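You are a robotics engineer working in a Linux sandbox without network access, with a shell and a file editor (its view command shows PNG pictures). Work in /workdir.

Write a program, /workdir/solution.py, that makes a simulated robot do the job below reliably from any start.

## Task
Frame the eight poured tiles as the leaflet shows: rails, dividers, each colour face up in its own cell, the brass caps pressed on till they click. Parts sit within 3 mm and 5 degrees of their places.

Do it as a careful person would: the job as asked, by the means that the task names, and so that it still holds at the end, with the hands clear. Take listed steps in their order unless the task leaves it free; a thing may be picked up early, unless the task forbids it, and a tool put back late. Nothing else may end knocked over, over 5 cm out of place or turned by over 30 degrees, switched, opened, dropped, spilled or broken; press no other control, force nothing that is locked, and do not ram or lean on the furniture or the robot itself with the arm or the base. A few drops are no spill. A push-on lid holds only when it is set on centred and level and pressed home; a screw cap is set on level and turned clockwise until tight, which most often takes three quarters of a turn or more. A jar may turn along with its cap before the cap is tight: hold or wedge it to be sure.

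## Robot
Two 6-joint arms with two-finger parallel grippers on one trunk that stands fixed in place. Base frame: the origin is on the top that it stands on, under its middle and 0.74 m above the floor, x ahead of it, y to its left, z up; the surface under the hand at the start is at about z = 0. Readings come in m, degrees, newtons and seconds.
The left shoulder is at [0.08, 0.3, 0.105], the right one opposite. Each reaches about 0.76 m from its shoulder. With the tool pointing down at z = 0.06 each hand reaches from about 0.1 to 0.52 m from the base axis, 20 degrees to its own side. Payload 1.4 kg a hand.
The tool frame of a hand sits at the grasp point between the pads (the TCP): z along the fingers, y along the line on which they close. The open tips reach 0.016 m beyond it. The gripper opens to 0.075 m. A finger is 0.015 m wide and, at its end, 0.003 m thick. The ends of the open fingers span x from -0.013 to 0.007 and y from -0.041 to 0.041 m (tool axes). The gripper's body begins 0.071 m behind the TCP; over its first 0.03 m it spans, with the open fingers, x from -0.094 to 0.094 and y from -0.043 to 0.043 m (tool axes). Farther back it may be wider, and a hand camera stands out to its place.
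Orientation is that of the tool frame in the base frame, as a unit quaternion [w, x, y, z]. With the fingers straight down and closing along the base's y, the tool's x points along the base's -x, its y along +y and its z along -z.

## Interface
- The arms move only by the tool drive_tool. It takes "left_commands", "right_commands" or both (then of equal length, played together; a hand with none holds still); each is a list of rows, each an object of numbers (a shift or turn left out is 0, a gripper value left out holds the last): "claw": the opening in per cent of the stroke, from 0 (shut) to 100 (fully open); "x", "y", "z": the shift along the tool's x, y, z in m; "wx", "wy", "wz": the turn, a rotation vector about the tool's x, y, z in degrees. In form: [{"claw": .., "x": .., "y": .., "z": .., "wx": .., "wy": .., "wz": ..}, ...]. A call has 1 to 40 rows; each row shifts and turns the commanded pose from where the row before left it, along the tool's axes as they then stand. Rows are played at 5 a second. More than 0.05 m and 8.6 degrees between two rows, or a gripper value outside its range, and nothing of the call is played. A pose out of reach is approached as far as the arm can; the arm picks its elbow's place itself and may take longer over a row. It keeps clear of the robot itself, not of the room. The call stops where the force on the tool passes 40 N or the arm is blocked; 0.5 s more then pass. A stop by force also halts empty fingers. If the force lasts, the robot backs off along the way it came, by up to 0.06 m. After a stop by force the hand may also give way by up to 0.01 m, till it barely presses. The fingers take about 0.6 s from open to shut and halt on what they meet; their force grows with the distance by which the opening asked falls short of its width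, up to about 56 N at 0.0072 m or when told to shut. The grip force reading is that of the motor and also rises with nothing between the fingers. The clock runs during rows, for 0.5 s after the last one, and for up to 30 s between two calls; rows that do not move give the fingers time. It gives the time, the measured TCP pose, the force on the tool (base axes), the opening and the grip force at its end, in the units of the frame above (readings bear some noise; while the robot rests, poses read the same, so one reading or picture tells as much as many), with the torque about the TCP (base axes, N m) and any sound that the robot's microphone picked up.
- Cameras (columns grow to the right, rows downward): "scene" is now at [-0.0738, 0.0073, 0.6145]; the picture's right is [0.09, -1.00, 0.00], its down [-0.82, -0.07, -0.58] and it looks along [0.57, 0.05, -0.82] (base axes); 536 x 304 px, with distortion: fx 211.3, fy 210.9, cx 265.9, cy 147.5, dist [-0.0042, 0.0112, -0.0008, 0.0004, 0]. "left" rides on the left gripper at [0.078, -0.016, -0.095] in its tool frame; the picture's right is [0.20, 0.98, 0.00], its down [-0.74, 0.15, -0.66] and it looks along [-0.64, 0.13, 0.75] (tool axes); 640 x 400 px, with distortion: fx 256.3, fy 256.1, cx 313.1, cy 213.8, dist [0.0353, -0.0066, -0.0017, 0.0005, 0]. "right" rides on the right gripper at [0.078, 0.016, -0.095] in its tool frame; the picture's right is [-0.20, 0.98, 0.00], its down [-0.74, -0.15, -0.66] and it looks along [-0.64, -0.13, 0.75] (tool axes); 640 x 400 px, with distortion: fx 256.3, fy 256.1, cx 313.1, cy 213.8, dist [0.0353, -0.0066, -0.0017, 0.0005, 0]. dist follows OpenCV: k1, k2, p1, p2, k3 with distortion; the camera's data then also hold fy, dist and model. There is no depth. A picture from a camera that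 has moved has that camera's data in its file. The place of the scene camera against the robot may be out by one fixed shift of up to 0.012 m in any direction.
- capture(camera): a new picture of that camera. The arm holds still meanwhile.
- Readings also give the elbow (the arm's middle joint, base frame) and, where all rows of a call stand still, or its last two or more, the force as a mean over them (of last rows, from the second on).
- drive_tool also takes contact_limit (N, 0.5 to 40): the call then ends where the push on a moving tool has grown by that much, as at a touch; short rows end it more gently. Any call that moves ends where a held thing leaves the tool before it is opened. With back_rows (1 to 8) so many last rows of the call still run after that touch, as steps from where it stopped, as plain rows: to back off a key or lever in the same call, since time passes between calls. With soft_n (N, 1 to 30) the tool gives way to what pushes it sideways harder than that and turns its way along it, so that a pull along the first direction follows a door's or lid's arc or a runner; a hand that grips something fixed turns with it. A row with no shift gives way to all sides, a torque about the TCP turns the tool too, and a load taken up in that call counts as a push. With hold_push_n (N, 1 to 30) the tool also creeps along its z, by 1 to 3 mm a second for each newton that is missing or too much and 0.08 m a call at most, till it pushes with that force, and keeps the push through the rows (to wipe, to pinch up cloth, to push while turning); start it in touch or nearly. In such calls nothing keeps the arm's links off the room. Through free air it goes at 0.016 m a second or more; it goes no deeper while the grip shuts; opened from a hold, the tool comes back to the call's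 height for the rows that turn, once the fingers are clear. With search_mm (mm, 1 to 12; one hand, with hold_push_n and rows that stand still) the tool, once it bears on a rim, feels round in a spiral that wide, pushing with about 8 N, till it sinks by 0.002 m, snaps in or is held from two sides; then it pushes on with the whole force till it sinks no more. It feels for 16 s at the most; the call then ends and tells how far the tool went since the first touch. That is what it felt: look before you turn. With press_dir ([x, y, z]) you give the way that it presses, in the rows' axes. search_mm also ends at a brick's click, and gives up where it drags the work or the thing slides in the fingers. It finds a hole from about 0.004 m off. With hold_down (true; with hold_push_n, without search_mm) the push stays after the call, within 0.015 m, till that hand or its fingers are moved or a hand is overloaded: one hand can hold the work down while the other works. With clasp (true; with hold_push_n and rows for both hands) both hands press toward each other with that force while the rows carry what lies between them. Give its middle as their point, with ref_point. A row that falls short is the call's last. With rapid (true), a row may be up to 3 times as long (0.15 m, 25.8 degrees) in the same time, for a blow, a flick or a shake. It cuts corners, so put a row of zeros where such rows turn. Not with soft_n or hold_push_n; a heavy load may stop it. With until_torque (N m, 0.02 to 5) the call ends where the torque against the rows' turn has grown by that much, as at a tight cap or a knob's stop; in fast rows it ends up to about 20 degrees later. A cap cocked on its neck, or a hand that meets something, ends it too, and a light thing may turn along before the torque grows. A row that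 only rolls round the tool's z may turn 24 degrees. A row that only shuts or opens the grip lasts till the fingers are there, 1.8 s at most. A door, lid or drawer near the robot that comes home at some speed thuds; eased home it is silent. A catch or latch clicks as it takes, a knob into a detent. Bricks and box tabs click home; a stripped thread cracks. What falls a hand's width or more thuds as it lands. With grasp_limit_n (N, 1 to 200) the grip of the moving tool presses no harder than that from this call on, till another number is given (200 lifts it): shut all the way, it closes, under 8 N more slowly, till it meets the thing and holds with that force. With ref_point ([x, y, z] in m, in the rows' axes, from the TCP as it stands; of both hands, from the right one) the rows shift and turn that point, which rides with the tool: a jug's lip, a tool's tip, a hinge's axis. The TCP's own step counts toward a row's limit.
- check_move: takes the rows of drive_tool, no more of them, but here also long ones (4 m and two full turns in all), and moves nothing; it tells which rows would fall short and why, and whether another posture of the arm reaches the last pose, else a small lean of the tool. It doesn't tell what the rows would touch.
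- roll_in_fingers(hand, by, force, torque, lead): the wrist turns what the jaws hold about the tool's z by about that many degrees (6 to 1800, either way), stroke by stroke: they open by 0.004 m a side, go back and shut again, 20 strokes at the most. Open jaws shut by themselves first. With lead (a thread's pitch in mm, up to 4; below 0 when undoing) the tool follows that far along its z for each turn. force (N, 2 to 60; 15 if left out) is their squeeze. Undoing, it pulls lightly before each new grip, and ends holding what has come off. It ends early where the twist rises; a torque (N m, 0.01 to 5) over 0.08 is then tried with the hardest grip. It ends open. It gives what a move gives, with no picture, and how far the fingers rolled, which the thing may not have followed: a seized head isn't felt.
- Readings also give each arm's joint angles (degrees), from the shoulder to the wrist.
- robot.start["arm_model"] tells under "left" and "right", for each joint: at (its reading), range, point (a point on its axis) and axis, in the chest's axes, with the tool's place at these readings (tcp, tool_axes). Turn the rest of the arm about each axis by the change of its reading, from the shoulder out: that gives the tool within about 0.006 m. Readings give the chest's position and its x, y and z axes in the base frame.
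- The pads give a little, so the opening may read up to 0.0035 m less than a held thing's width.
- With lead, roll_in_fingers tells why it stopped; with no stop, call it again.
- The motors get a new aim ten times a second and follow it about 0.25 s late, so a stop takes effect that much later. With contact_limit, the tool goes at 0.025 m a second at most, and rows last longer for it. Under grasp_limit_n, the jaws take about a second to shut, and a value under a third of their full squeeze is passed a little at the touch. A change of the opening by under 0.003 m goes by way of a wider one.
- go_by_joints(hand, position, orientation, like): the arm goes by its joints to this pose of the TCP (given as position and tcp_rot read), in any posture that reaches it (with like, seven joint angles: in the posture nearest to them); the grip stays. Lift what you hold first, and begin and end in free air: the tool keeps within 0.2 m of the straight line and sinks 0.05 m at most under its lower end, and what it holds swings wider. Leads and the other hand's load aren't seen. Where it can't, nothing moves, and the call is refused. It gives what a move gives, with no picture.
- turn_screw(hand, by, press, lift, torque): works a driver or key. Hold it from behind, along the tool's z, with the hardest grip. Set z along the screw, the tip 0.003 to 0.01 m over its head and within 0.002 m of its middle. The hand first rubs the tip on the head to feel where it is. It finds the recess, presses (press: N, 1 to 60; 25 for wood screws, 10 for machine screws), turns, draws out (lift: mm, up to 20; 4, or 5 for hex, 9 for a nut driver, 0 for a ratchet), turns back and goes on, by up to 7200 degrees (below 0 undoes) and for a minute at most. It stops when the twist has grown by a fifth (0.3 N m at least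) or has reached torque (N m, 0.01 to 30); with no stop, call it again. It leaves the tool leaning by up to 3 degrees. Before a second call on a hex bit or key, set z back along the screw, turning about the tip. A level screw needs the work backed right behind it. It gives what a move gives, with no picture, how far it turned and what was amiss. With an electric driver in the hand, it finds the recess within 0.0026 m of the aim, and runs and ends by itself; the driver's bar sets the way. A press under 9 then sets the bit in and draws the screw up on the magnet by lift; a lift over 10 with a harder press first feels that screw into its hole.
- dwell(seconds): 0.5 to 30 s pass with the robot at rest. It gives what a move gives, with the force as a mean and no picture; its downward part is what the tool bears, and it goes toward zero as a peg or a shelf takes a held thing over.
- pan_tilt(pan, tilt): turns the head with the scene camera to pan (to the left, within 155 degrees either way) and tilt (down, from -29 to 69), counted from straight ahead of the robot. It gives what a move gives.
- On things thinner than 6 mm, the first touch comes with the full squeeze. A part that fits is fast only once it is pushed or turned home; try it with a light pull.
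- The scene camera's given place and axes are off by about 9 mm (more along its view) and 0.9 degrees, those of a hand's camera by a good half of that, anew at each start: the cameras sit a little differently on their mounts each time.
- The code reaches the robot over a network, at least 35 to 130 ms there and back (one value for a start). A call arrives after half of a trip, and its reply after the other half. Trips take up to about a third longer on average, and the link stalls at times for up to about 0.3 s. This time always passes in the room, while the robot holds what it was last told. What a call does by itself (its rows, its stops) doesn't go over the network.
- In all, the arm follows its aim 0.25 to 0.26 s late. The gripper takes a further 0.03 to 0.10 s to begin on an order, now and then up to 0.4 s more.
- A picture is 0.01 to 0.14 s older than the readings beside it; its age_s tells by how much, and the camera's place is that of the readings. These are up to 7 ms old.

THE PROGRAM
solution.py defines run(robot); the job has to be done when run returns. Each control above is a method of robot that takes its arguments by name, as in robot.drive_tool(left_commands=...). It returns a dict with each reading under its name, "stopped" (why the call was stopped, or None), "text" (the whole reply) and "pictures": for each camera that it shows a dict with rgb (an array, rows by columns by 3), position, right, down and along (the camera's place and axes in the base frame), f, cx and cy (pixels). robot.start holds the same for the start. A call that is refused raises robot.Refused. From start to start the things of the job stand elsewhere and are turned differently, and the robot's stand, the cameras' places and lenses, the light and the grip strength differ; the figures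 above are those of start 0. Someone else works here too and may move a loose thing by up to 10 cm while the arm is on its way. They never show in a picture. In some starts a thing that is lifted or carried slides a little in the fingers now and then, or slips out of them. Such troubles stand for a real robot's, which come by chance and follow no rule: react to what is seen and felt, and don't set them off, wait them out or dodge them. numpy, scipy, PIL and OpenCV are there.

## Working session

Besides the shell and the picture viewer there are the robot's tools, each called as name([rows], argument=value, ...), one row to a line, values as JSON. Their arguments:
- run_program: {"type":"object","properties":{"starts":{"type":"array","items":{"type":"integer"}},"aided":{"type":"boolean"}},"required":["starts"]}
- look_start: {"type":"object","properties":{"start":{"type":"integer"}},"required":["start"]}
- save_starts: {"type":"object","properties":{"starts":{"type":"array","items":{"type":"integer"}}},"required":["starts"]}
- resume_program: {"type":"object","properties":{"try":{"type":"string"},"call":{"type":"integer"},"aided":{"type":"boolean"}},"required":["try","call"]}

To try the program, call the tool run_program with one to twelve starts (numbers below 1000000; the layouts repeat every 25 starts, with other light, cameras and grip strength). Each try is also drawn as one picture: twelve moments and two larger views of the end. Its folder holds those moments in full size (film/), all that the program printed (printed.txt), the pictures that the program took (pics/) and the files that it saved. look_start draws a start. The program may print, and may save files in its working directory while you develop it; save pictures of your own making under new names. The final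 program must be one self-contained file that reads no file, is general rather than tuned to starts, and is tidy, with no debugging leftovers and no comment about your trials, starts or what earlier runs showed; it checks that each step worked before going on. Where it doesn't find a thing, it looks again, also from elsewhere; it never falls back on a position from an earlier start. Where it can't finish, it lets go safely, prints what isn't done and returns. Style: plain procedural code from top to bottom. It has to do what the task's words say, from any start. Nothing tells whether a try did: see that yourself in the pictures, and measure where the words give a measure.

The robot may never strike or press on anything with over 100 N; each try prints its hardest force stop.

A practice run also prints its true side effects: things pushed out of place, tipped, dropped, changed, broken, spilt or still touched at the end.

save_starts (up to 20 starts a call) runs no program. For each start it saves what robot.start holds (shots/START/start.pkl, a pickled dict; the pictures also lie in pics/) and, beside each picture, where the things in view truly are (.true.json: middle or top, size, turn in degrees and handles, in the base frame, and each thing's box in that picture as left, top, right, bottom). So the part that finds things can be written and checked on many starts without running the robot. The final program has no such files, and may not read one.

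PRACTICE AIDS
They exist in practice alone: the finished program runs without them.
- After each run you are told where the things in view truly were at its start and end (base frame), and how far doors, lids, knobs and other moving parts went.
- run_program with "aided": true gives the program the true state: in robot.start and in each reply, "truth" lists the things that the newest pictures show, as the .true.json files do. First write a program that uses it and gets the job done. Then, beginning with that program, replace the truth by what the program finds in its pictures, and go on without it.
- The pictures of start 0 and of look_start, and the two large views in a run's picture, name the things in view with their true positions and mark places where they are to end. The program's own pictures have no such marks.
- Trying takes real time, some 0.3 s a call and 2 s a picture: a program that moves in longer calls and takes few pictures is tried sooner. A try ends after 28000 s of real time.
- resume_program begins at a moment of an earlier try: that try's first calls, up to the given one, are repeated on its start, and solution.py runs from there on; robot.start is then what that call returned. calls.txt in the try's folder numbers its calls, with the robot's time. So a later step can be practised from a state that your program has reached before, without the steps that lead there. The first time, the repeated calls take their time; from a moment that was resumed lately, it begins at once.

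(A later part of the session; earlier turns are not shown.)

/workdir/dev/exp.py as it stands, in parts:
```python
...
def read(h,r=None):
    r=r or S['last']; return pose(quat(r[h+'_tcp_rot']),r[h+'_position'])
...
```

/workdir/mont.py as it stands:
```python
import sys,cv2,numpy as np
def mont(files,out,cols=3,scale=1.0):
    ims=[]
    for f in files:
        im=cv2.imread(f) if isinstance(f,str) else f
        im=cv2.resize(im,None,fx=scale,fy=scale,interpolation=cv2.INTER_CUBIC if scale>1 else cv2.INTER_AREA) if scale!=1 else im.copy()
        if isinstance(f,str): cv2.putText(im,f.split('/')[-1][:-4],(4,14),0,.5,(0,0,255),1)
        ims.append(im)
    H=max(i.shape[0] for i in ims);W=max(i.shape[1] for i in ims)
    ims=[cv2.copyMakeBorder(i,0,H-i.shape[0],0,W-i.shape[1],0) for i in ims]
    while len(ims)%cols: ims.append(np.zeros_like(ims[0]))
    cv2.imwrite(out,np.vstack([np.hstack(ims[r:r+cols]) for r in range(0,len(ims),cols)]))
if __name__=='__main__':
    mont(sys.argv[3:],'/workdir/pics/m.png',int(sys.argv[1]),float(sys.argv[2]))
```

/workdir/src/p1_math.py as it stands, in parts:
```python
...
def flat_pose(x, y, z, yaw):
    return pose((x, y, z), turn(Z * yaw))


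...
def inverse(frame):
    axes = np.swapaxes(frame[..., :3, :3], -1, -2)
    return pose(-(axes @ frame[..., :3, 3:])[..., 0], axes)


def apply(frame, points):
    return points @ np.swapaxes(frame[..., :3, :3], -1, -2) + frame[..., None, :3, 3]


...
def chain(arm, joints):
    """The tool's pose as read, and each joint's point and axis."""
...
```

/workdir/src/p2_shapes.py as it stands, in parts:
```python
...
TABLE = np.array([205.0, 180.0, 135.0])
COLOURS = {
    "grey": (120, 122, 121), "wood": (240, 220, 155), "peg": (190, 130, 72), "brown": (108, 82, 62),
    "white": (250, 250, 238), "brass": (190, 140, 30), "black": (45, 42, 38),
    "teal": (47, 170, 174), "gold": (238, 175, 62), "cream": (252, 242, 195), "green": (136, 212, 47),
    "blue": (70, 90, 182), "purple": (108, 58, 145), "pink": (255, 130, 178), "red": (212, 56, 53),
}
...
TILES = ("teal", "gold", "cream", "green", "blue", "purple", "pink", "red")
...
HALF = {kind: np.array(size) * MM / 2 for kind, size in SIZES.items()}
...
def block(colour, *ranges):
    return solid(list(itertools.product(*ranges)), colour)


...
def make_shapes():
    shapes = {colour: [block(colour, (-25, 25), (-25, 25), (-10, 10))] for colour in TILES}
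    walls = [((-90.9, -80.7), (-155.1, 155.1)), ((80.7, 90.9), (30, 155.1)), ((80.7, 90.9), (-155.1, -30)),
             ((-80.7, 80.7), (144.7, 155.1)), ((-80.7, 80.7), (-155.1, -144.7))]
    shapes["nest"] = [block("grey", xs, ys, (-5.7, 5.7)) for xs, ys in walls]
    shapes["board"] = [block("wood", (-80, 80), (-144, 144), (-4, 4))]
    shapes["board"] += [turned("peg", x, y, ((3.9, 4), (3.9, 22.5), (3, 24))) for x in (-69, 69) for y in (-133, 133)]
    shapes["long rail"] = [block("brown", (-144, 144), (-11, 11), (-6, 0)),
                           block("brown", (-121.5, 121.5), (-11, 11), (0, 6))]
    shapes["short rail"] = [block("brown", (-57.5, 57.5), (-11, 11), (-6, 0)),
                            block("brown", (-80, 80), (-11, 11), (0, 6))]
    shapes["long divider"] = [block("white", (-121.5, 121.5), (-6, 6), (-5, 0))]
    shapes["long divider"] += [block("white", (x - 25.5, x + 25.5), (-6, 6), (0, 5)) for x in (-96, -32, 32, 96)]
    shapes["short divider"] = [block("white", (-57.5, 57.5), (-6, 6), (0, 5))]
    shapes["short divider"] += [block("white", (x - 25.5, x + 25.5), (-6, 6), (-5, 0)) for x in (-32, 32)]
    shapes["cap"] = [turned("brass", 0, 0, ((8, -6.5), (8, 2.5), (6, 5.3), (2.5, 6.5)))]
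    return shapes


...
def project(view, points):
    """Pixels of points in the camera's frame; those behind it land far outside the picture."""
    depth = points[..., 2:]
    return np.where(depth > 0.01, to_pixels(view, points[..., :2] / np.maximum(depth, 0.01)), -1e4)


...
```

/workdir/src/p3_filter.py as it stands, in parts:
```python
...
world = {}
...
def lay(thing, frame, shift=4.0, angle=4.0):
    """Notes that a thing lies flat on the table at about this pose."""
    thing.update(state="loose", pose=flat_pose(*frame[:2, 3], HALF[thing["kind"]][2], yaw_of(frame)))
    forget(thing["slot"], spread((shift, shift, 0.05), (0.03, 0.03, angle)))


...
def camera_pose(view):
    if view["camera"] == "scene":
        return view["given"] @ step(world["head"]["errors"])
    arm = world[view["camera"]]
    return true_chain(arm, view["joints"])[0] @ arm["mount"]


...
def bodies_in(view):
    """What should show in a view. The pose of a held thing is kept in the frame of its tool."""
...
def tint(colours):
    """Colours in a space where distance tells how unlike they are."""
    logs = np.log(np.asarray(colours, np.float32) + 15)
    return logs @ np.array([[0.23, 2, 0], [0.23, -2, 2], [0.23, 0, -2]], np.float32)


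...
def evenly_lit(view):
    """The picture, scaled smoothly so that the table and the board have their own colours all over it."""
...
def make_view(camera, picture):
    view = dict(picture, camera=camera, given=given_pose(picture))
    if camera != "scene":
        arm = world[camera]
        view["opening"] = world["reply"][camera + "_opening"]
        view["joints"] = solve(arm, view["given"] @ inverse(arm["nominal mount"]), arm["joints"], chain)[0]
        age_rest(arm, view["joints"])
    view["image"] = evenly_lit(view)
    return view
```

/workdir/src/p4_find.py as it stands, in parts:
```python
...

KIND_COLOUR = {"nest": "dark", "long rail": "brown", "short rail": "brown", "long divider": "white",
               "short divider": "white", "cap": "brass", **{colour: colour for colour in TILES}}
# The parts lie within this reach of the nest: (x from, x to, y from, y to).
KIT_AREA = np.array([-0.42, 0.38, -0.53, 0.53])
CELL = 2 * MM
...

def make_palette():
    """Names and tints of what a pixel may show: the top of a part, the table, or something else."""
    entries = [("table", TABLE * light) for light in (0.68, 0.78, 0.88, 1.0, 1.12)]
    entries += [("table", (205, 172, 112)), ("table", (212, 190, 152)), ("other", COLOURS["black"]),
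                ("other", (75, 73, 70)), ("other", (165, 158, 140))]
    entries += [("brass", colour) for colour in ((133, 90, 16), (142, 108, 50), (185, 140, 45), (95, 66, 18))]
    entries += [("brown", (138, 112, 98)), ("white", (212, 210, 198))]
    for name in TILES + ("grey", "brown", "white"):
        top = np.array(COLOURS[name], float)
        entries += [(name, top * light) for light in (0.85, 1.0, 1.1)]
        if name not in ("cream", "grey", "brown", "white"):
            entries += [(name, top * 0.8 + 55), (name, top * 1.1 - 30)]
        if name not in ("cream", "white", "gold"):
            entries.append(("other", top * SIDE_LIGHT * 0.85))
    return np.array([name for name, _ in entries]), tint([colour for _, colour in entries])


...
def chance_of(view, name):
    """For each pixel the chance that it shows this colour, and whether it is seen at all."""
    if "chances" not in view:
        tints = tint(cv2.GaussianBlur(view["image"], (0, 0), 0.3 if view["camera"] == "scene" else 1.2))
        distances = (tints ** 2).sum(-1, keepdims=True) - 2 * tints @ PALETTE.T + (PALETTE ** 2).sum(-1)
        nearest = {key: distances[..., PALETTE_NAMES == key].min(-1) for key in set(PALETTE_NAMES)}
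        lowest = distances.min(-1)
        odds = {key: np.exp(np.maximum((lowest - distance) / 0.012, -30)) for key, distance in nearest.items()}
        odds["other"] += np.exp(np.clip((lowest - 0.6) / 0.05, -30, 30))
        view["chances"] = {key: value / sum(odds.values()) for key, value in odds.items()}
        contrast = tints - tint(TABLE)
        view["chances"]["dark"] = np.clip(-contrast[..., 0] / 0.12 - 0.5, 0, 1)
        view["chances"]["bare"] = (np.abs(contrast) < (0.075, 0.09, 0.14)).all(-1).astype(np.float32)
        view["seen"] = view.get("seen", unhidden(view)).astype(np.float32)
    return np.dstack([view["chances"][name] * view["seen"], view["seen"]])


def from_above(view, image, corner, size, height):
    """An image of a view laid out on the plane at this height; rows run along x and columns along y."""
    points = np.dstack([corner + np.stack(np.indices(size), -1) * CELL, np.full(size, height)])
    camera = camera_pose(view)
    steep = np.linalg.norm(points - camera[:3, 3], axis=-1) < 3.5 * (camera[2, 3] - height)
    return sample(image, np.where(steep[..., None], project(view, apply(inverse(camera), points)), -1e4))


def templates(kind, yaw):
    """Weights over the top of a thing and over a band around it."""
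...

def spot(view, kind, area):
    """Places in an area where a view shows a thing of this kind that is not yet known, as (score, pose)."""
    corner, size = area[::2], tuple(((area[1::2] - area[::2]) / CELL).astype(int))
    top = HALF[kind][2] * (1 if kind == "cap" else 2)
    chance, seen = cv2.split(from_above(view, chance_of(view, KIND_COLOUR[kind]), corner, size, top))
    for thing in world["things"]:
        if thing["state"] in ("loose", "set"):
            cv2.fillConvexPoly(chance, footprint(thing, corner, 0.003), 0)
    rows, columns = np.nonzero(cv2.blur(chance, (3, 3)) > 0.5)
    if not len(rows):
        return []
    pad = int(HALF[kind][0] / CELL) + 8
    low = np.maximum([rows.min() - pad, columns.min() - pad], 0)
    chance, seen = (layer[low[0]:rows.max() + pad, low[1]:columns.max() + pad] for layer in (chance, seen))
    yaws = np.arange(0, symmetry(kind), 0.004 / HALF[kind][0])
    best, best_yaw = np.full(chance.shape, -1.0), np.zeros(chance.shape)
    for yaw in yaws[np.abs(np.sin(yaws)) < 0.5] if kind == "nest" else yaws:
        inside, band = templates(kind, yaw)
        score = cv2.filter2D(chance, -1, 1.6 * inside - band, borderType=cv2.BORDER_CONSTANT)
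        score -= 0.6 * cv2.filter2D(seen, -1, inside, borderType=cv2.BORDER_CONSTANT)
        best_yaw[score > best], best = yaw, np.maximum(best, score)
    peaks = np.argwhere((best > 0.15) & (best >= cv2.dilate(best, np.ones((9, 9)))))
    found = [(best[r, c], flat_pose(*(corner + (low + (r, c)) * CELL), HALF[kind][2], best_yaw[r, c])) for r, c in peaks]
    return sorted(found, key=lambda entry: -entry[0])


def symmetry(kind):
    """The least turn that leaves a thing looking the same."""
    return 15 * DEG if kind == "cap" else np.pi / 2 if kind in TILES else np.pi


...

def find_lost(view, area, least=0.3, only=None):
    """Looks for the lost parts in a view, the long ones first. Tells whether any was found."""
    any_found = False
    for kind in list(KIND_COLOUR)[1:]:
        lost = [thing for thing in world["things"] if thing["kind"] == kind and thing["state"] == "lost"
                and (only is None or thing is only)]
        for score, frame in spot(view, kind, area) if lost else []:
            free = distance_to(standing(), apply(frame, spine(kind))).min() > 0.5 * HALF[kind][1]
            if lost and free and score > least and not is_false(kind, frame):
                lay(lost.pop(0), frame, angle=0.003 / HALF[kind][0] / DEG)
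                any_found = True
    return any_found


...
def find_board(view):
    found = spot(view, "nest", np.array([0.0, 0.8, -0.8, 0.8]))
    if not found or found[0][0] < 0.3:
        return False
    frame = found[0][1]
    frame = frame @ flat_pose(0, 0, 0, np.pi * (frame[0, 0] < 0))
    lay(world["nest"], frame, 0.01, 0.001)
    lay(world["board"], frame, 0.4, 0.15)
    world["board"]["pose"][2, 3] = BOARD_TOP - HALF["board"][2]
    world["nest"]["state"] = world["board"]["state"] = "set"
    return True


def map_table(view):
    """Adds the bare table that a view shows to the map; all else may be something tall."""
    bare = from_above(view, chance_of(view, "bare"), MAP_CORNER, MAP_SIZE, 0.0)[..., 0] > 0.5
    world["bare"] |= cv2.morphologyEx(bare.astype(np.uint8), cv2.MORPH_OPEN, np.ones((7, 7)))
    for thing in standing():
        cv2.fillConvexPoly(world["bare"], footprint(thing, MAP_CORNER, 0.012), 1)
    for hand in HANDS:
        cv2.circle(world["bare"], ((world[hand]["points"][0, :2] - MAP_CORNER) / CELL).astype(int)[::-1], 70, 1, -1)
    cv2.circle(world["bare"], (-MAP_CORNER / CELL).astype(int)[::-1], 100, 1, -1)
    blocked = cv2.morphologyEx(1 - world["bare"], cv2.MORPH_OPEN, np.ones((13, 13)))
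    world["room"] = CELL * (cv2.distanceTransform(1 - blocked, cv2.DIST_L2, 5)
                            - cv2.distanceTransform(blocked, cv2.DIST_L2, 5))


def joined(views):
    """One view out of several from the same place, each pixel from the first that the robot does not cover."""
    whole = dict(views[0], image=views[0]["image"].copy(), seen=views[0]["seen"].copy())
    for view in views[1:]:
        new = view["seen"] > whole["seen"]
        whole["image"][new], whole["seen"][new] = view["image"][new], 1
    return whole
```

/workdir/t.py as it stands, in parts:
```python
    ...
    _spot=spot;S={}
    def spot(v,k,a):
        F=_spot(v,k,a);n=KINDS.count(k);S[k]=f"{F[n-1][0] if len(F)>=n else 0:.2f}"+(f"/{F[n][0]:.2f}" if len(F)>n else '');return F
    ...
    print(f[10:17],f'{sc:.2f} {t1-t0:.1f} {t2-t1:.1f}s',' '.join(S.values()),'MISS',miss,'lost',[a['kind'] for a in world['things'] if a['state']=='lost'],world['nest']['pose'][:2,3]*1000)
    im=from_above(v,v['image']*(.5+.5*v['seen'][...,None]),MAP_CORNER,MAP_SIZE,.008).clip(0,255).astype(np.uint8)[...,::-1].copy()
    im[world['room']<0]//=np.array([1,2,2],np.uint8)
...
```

```bash
cd /workdir/src; python3 - <<'E'
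s=open('p4_find.py').read()
a=s.index('def make_palette');b=s.index('def from_above')
s=s[:a]+'''def cover(view, mask, bodies):
    """Blanks the outlines of bodies in a mask."""
    for solids, frame, _ in bodies:
        for part in solids:
            points = apply(frame, part["edges"][:, :3])
            if (points[:, 2] > 0.012).any():
                pixels = np.round(project(view, points[points[:, 2] > 0.012])).astype(np.int32)
                cv2.fillConvexPoly(mask, cv2.convexHull(pixels), 0)
    return mask


def clear_of_arms(view):
    """The pixels of a scene picture that the arms do not cover."""
    clear = np.ones(view["image"].shape[:2], np.uint8)
    for hand in HANDS:
        tool, points, _ = chain(world[hand], world[hand]["joints"])
        corners = np.vstack([points[0] * (1, 1, 0), points, tool[:3, 3]])
        for point in apply(inverse(camera_pose(view)), np.linspace(corners[:-1], corners[1:], 12).reshape(-1, 3)):
            radius = 0.045 * view["f"] * np.linalg.norm(point) / max(point[2], 0.05) ** 2
            cv2.circle(clear, project(view, point).astype(int).tolist(), int(radius), 0, -1)
    return clear


def ramp(value, low, high):
    return np.clip((value - low) / (high - low), 0, 1)


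def chance_of(view, name):
    """For each pixel, how much it looks like the table or like the top of a thing of this colour."""
    if "chances" not in view:
        image = cv2.GaussianBlur(view["image"], (0, 0), 0.3 if view["camera"] == "scene" else 1.2)
        light, red, yellow = cv2.split(tint(image) - tint(TABLE))
        hue, depth, value = cv2.split(cv2.cvtColor(image, cv2.COLOR_RGB2HSV))
        plain = ramp(np.abs(red), 0.3, 0.15)
        chances = view["chances"] = {
            "table": ramp(np.abs(light + 0.05), 0.2, 0.13) * ramp(np.abs(yellow), 0.3, 0.18) * plain,
            "bare": ramp(np.abs(light), 0.08, 0.06) * ramp(np.abs(yellow), 0.16, 0.12) * ramp(np.abs(red), 0.1, 0.08),
            "dark": ramp(light, -0.06, -0.18),
            "white": ramp(light, 0.06, 0.17) * ramp(yellow, 0.0, -0.12) * plain,
            "cream": ramp(light, 0.04, 0.1) * ramp(yellow, -0.42, -0.32) * ramp(yellow, 0.3, 0.15) * plain,
            "brown": ramp(light, -0.14, -0.28) * ramp(light, -0.95, -0.75) * ramp(red, -0.1, 0.02)
            * ramp(red, 0.7, 0.5) * ramp(yellow, 0.45, 0.25),
            "brass": ramp(yellow, 0.2, 0.45) * ramp(light, -0.03, -0.12) * ramp(np.abs(hue - 40), 18, 12)}
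        for colour in set(TILES) - {"cream"}:
            own = cv2.cvtColor(np.float32([[COLOURS[colour]]]), cv2.COLOR_RGB2HSV)[0, 0]
            chances[colour] = ramp(np.abs((hue - own[0] + 180) % 360 - 180), *((16, 11) if colour in (
                "red", "pink", "gold") else (30, 20))) * ramp(value / own[2], 0.55, 0.7)
            chances[colour] *= ramp(depth, 0.42, 0.52) if colour in ("gold", "red") else ramp(depth, 0.15, 0.27)
    return view["chances"][name]


'''+s[b:]
a=s.index('def spot');b=s.index('def symmetry')
s=s[:a]+'''def spot(view, kind, area):
    """Places in an area where a view shows a thing of this kind that is not yet known, as (score, pose)."""
    corner, size = area[::2], tuple(((area[1::2] - area[::2]) / CELL).astype(int))
    seen = cv2.erode(cover(view, view["clear"].copy(), bodies_in(view)), np.ones((3, 3))).astype(np.float32)
    chance = chance_of(view, KIND_COLOUR[kind])
    foreign = chance + (kind != "nest") * 0.5 * (1 - chance_of(view, "table"))
    layers = np.dstack([1.4 * chance - 0.4, foreign]) * seen[..., None]
    layers = from_above(view, layers, corner, size, HALF[kind][2] * (1 if kind == "cap" else 2))
    rows, columns = np.nonzero(cv2.blur(layers[..., 0], (3, 3)) > 0.3)
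    if not len(rows):
        return []
    pad = int(HALF[kind][0] / CELL) + 8
    low = np.maximum([rows.min() - pad, columns.min() - pad], 0)
    layers = cv2.split(layers[low[0]:rows.max() + pad, low[1]:columns.max() + pad])
    yaws = np.arange(0, symmetry(kind), 0.004 / HALF[kind][0])
    best, best_yaw = np.full(layers[0].shape, -1.0), np.zeros(layers[0].shape)
    for yaw in yaws[np.abs(np.sin(yaws)) < 0.4] if kind == "nest" else yaws:
        inside, band = (cv2.filter2D(layer, -1, weights, borderType=cv2.BORDER_CONSTANT)
                        for layer, weights in zip(layers, templates(kind, yaw)))
        best_yaw[inside - band > best], best = yaw, np.maximum(best, inside - band)
    peaks = np.argwhere((best > 0.15) & (best >= cv2.dilate(best, np.ones((9, 9)))))
    found = [(best[r, c], flat_pose(*(corner + (low + (r, c)) * CELL), HALF[kind][2], best_yaw[r, c])) for r, c in peaks]
    return sorted(found, key=lambda entry: -entry[0])


'''+s[b:]
a=s.index('KIND_COLOUR =');b=s.index('# The parts lie')
s=s[:a]+'''KIND_COLOUR = {"nest": "dark", **{colour: colour for colour in TILES}, "long rail": "brown", "short rail": "brown",
               "long divider": "white", "short divider": "white", "cap": "brass"}
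'''+s[b:]
s=s.replace('''MAP_SIZE, 0.0)[..., 0] > 0.5''','''MAP_SIZE, 0.0) > 0.5''').replace('from_above(view, chance_of(view, "bare")','from_above(view, chance_of(view, "bare") * view["clear"]')
s=s.replace('["seen"]','["clear"]').replace('seen=views','clear=views')
s=s.replace('''    lay(world["nest"], frame, 0.01, 0.001)
    lay(world["board"], frame, 0.4, 0.15)
''','''    lay(world["nest"], frame, 20, 3)
    lay(world["board"], frame, 0.4, 0.15)
    slots = np.r_[world["nest"]["slot"], world["board"]["slot"]]
    shared = np.tile(world["doubt"][np.ix_(slots[:6], slots[:6])], (2, 2))
    shared[:6, :6] = 0
    world["doubt"][np.ix_(slots, slots)] += shared
''')
s=s.replace('''def find_lost(view, area, least=0.3, only=None):''','''def find_lost(view, area, least=0.3, only=None):''').replace("lay(lost.pop(0), frame, angle=0.003 / HALF[kind][0] / DEG)","lay(lost.pop(0), frame, 10, 0.004 / HALF[kind][0] / DEG)")
open('p4_find.py','w').write(s)
s=open('p3_filter.py').read()
s=s.replace('''    view["image"] = evenly_lit(view)
''','''    view["image"] = evenly_lit(view)
    view["clear"] = clear_of_arms(view) if camera == "scene" else np.ones(view["image"].shape[:2], np.uint8)
''')
open('p3_filter.py','w').write(s)
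s=open('p2_shapes.py').read()
s=s.replace('''[block("wood", (-80, 80), (-144, 144), (-4, 4))]''','''[block("wood", (-80, 80), (-144, 144), (-4, 4)), block("brass", (80, 103), (-12, 12), (-4, -2))]''')
open('p2_shapes.py','w').write(s)
E
cd /workdir; sed -i "s/v\['seen'\]/v['clear']/" t.py dev/dv.py; sed -i "s/S\[k\]=f\"/S[k]=f\"{k[:1]+k.split()[-1][:1]}/" t.py;  export OPENBLAS_NUM_THREADS=1; python3 t.py
```

```text
tart100 0.48 1.3 6.2s tt0.76 gg0.70 cc0.60/0.26 gg0.78 bb0.57 pp0.62 pp0.78 rr0.75 lr0.53/0.47 sr0.82/0.44 ld0.00 sd0.00 cc0.54/0.50 MISS ['long divider', 'short divider', 'short divider', 'short divider'] lost ['long divider', 'short divider', 'short divider', 'short divider'] [372.93  28.89]
tart101 0.67 1.1 6.0s tt0.79 gg0.68 cc0.61 gg0.83 bb0.69 pp0.86 pp0.81 rr0.78 lr0.36/0.31 sr0.70/0.21 ld0.23 sd0.19/0.18 cc0.50/0.47 MISS ['long divider', 'short divider', 'short divider'] lost ['long divider', 'short divider', 'short divider'] [366.98 -72.26]
tart102 0.45 1.1 6.2s tt0.78 gg0.82 cc0.65/0.25 gg0.89 bb0.79 pp0.73 pp0.81 rr0.75 lr0.56/0.29 sr0.29/0.27 ld0.19 sd0.00 cc0.53/0.43 MISS ['short rail', 'long divider', 'short divider', 'short divider'] lost ['short rail', 'long divider', 'short divider', 'short divider'] [ 366.11 -167.41]
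tart103 0.73 1.2 6.1s tt0.71 gg0.81 cc0.50 gg0.83 bb0.63 pp0.61 pp0.70 rr0.72 lr0.57/0.41 sr0.79/0.37 ld0.00 sd0.19 cc0.53/0.50 MISS ['long divider', 'short divider', 'short divider', 'short divider'] lost ['long divider', 'short divider', 'short divider', 'short divider'] [366.88  31.55]
tart107 0.63 1.1 6.0s tt0.62 gg0.76 cc0.68/0.19 gg0.67 bb0.71 pp0.60 pp0.75 rr0.73 lr0.50/0.37 sr0.58/0.53 ld0.25 sd0.29/0.20 cc0.51/0.48 MISS ['long divider', 'short divider'] lost ['long divider', 'short divider'] [365.81  67.66]
tart111 0.67 1.1 5.9s tt0.82 gg0.75 cc0.69 gg0.90 bb0.72 pp0.67 pp0.81 rr0.75 lr0.45/0.38 sr0.36/0.27 ld0.00 sd0.00 cc0.47/0.38 MISS ['long rail', 'short rail', 'long divider', 'short divider', 'short divider', 'short divider'] lost ['long divider', 'short divider', 'short divider', 'short divider'] [ 353.24 -189.03]
tart112 0.68 1.2 5.9s tt0.77 gg0.85 cc0.73/0.26 gg0.81 bb0.82 pp0.63 pp0.74 rr0.77 lr0.44/0.41 sr0.58/0.37 ld0.21 sd0.20/0.17 cc0.59/0.49 MISS ['long divider', 'short divider', 'short divider', 'short divider'] lost ['long divider', 'short divider', 'short divider', 'short divider'] [366.98  32.67]
tart115 0.63 1.1 5.9s tt0.76 gg0.88 cc0.61/0.22 gg0.81 bb0.64 pp0.67 pp0.75 rr0.77 lr0.54/0.35 sr0.56/0.27 ld0.37/0.23 sd0.50/0.18 cc0.58/0.57 MISS ['cap'] lost [] [ 365.6  -172.53]
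tart116 0.72 1.1 6.0s tt0.72 gg0.64 cc0.70 gg0.84 bb0.71 pp0.67 pp0.79 rr0.80 lr0.61/0.47 sr0.85/0.27 ld0.00 sd0.00 cc0.57/0.51 MISS ['long divider', 'short divider', 'short divider', 'short divider'] lost ['long divider', 'short divider', 'short divider', 'short divider'] [326.81  30.58]
tart118 0.74 1.0 5.9s tt0.21 gg0.63 cc0.72 gg0.00 bb0.63 pp0.55 pp0.72 rr0.53 lr0.58/0.47 sr0.77/0.43 ld0.00 sd0.00 cc0.58/0.45 MISS ['long divider', 'short divider', 'short divider', 'short divider', 'teal', 'green'] lost ['long divider', 'short divider', 'short divider', 'short divider', 'teal', 'green'] [358.18 326.47]
tart119 0.49 1.0 6.2s tt0.21 gg0.00 cc0.59 gg0.00 bb0.00 pp0.57 pp0.62 rr0.00 lr0.49/0.38 sr0.39/0.25 ld0.00 sd0.00 cc0.51/0.47 MISS ['long rail', 'short rail', 'long divider', 'short divider', 'short divider', 'short divider', 'teal', 'gold', 'cream', 'green', 'blue', 'pink', 'red'] lost ['long divider', 'short divider', 'short divider', 'short divider', 'teal', 'gold', 'green', 'blue', 'red'] [352.51 341.45]
tart121 0.54 1.1 5.8s tt0.75 gg0.85 cc0.20 gg0.78 bb0.65 pp0.73 pp0.89 rr0.70 lr0.40/0.33 sr0.53/0.33 ld0.00 sd0.00 cc0.51/0.51 MISS ['long divider', 'short divider', 'short divider', 'short divider', 'cream'] lost ['long divider', 'short divider', 'short divider', 'short divider', 'cream'] [355.1  -76.38]
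```

```bash
cd /workdir; ls; ls src dev; wc -l src/*.py dev/*.py; cat src/p1_math.py
```

```text
a.txt
b.txt
cal1.py
cal2.py
cal3.py
cal4.py
cal5.py
cal6.py
dev
lay.py
mont.py
pics
runs
shots
solution.py
src
start0
t.py
t2.py
dev:
D.pkl
D2.pkl
__pycache__
ba.py
c0.pkl
c25.pkl
c50.pkl
c75.pkl
d0.pkl
d25.pkl
d50.pkl
d75.pkl
dv.py
exp.py
fing.pkl
geo.py
kin.py
vis.py

src:
p1_math.py
p2_shapes.py
p3_filter.py
p4_find.py
  186 src/p1_math.py
  232 src/p2_shapes.py
  231 src/p3_filter.py
  199 src/p4_find.py
   34 dev/ba.py
   23 dev/dv.py
   47 dev/exp.py
   39 dev/geo.py
   51 dev/kin.py
  156 dev/vis.py
 1198 total
"""Frames eight poured tiles with a two-armed robot.

One Kalman filter holds the poses of all parts and the errors of both arms. Every picture corrects it by
fitting the edges of the known shapes. Parts are picked and set in the leaflet's order, and each step is
checked in a picture. Lengths are in metres unless they are multiplied by MM.
"""
import itertools

import cv2
import numpy as np
from scipy.spatial import ConvexHull
from scipy.spatial.transform import Rotation

MM = 0.001
DEG = np.pi / 180
HANDS = ("left", "right")
X, Y, Z = np.eye(3)
DOWN = np.diag([-1.0, 1.0, -1.0])


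class Failed(Exception):
    """A step did not work."""


# ---------------------------------------------------------------- poses (all take stacks as well)

def skew(v):
    return np.cross(np.eye(3), np.asarray(v, float)[..., None, :])


def turn(vector):
    """Rotation matrix of a rotation vector."""
    k = skew(vector)
    angle = np.linalg.norm(vector, axis=-1)[..., None, None]
    return np.eye(3) + np.sinc(angle / np.pi) * k + 0.5 * np.sinc(angle / (2 * np.pi)) ** 2 * k @ k


def turn_vector(matrix):
    return Rotation.from_matrix(matrix.reshape(-1, 3, 3)).as_rotvec().reshape(matrix.shape[:-1])


def pose(place=(0, 0, 0), axes=np.eye(3)):
    result = np.zeros(np.broadcast_shapes(np.shape(place)[:-1], axes.shape[:-2]) + (4, 4))
    result[..., :3, :3], result[..., :3, 3], result[..., 3, 3] = axes, place, 1
    return result


def flat_pose(x, y, z, yaw):
    return pose((x, y, z), turn(Z * yaw))


def yaw_of(frame):
    return np.arctan2(frame[..., 1, 0], frame[..., 0, 0])


def inverse(frame):
    axes = np.swapaxes(frame[..., :3, :3], -1, -2)
    return pose(-(axes @ frame[..., :3, 3:])[..., 0], axes)


def apply(frame, points):
    return points @ np.swapaxes(frame[..., :3, :3], -1, -2) + frame[..., None, :3, 3]


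def shifted(frame, shift):
    return pose(shift) @ frame


def step(six):
    """Pose of a small shift and rotation vector."""
    return pose(six[..., :3], turn(six[..., 3:]))


def gap(start, goal):
    """Shift and rotation vector from one pose to another, in the outer frame's axes."""
    spin = turn_vector(goal[..., :3, :3] @ np.swapaxes(start[..., :3, :3], -1, -2))
    return np.concatenate([goal[..., :3, 3] - start[..., :3, 3], spin], -1)


def moved(frame, six):
    return pose(frame[..., :3, 3] + six[..., :3], turn(six[..., 3:]) @ frame[..., :3, :3])


def carry_over(frame):
    """Matrix that takes a small step in a frame to the same step in the outer frame."""
    axes = frame[:3, :3]
    return np.block([[axes, skew(frame[:3, 3]) @ axes], [np.zeros((3, 3)), axes]])


def squared_up(axes):
    return Rotation.from_matrix(np.array(axes, float)).as_matrix()


def spread(shift, angle):
    """Six standard deviations from millimetres and degrees."""
    return np.r_[np.broadcast_to(shift, 3) * MM, np.broadcast_to(angle, 3) * DEG]


# ---------------------------------------------------------------- arms

JOINTS = [0, 1, 3, 4, 5, 6]
LINK_MASSES = np.array([0.1, 1.4, 1.0, 0.45, 0.4, 0.7])
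# An arm's errors: joint offsets, sag of four joints, the base, the tool, and a rest that varies with place.
REST_SPREAD = spread((0.8, 0.8, 1.0), 0.15)
ERROR_SPREAD = np.r_[[2.5 * DEG] * 6, [0.3 * DEG] * 4, spread(8, 1.0), spread(4, 1.0), REST_SPREAD]


def make_arm(start, hand):
    model = start["arm_model"][hand]
    chest = np.array(start["chest position"])
    axes = np.array(model["axis"])[JOINTS]
    return {
        "hand": hand,
        "at": np.radians(model["at"])[JOINTS],
        "range": np.radians(model["range"])[JOINTS],
        "points": np.array(model["point"])[JOINTS] + chest,
        "axes": axes / np.linalg.norm(axes, axis=1, keepdims=True),
        "tool": pose(model["tcp"] + chest, squared_up(np.transpose(model["tool_axes"]))),
        "errors": np.zeros(len(ERROR_SPREAD)),
    }


def chain(arm, joints):
    """The tool's pose as read, and each joint's point and axis."""
    turns = turn(arm["axes"] * (joints - arm["at"])[..., None])
    links = pose(arm["points"] - (turns @ arm["points"][..., None])[..., 0], turns)
    for i in range(1, 6):
        links[..., i, :, :] = links[..., i - 1, :, :] @ links[..., i, :, :]
    points = (links[..., :3, :3] @ arm["points"][..., None])[..., 0] + links[..., :3, 3]
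    return links[..., 5, :, :] @ arm["tool"], points, (links[..., :3, :3] @ arm["axes"][..., None])[..., 0]


def jacobian(tool, points, axes):
    return np.swapaxes(np.concatenate([np.cross(axes, tool[..., None, :3, 3] - points), axes], -1), -1, -2)


def gravity_torques(tool, points, axes):
    middles = (points[..., 1:4, :] + points[..., 2:5, :]) / 2
    centres = np.concatenate([points[..., 1:2, :], middles, points[..., 5:, :],
                              apply(tool, np.array([[-0.043, 0, -0.09]]))], -2)
    moments = np.cumsum((centres * LINK_MASSES[:, None])[..., ::-1, :], -2)[..., ::-1, :]
    levers = moments - points * np.cumsum(LINK_MASSES[::-1])[::-1, None]
    return (np.cross(levers, -9.81 * Z) * axes).sum(-1)


def true_chain(arm, joints):
    """Like chain, but the tool is where the estimated errors put it."""
    errors = arm["errors"]
    bent = joints + errors[:6]
    bent[..., 1:5] += errors[6:10] * gravity_torques(*chain(arm, joints))[..., 1:5]
    tool, points, axes = chain(arm, bent)
    return moved(step(errors[10:16]) @ tool @ step(errors[16:22]), errors[22:]), points, axes


def error_effects(arm, joints):
    """Step of the tool, in its own axes, for each of the arm's errors."""
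    tool, points, axes = true_chain(arm, joints)
    local = carry_over(pose(axes=tool[:3, :3].T))
    swing = local @ jacobian(tool, points, axes)
    sag = (swing * gravity_torques(tool, points, axes))[:, 1:5]
    return np.hstack([swing, sag, carry_over(inverse(tool)), np.eye(6), local])


def first_guess(arm, goal):
    wrist = apply(goal, np.array([[-0.043, 0, -0.131]]))[..., 0, :] - arm["points"][0]
    bearing = np.arctan2(wrist[..., 1], wrist[..., 0])
    roll = (bearing - np.arctan2(-goal[..., 0, 1], goal[..., 1, 1]) + np.pi) % (2 * np.pi) - np.pi
    joints = np.zeros(bearing.shape + (6,)) + (0, 0.6, 1.2, 1.0, np.pi / 2, 0)
    joints[..., 0], joints[..., 5] = bearing * np.sign(arm["axes"][0, 2]), -roll
    return joints


def solve(arm, goal, guess=None, model=true_chain):
    """Joint angles for a tool pose, and the angle that is left to the nearest limit (below 0: no way)."""
    joints = first_guess(arm, goal) if guess is None else np.zeros(goal.shape[:-2] + (6,)) + guess
    weights = np.array([1, 1, 1, 0.2, 0.2, 0.2])
    for _ in range(12):
        state = model(arm, joints)
        miss = gap(state[0], goal) * weights
        if np.abs(miss).max() < 2e-5:
            break
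        slope = np.swapaxes(jacobian(*state), -1, -2) * weights
        change = np.linalg.solve(slope @ np.swapaxes(slope, -1, -2) + 1e-5 * np.eye(6), slope @ miss[..., None])
        joints = joints + change[..., 0] / np.maximum(1, 2 * np.abs(change).max(-2))
    room = np.minimum(joints - arm["range"][:, 0], arm["range"][:, 1] - joints).min(-1)
    return joints, np.where(np.abs(miss).max(-1) < 5e-4, room, -1.0)
```

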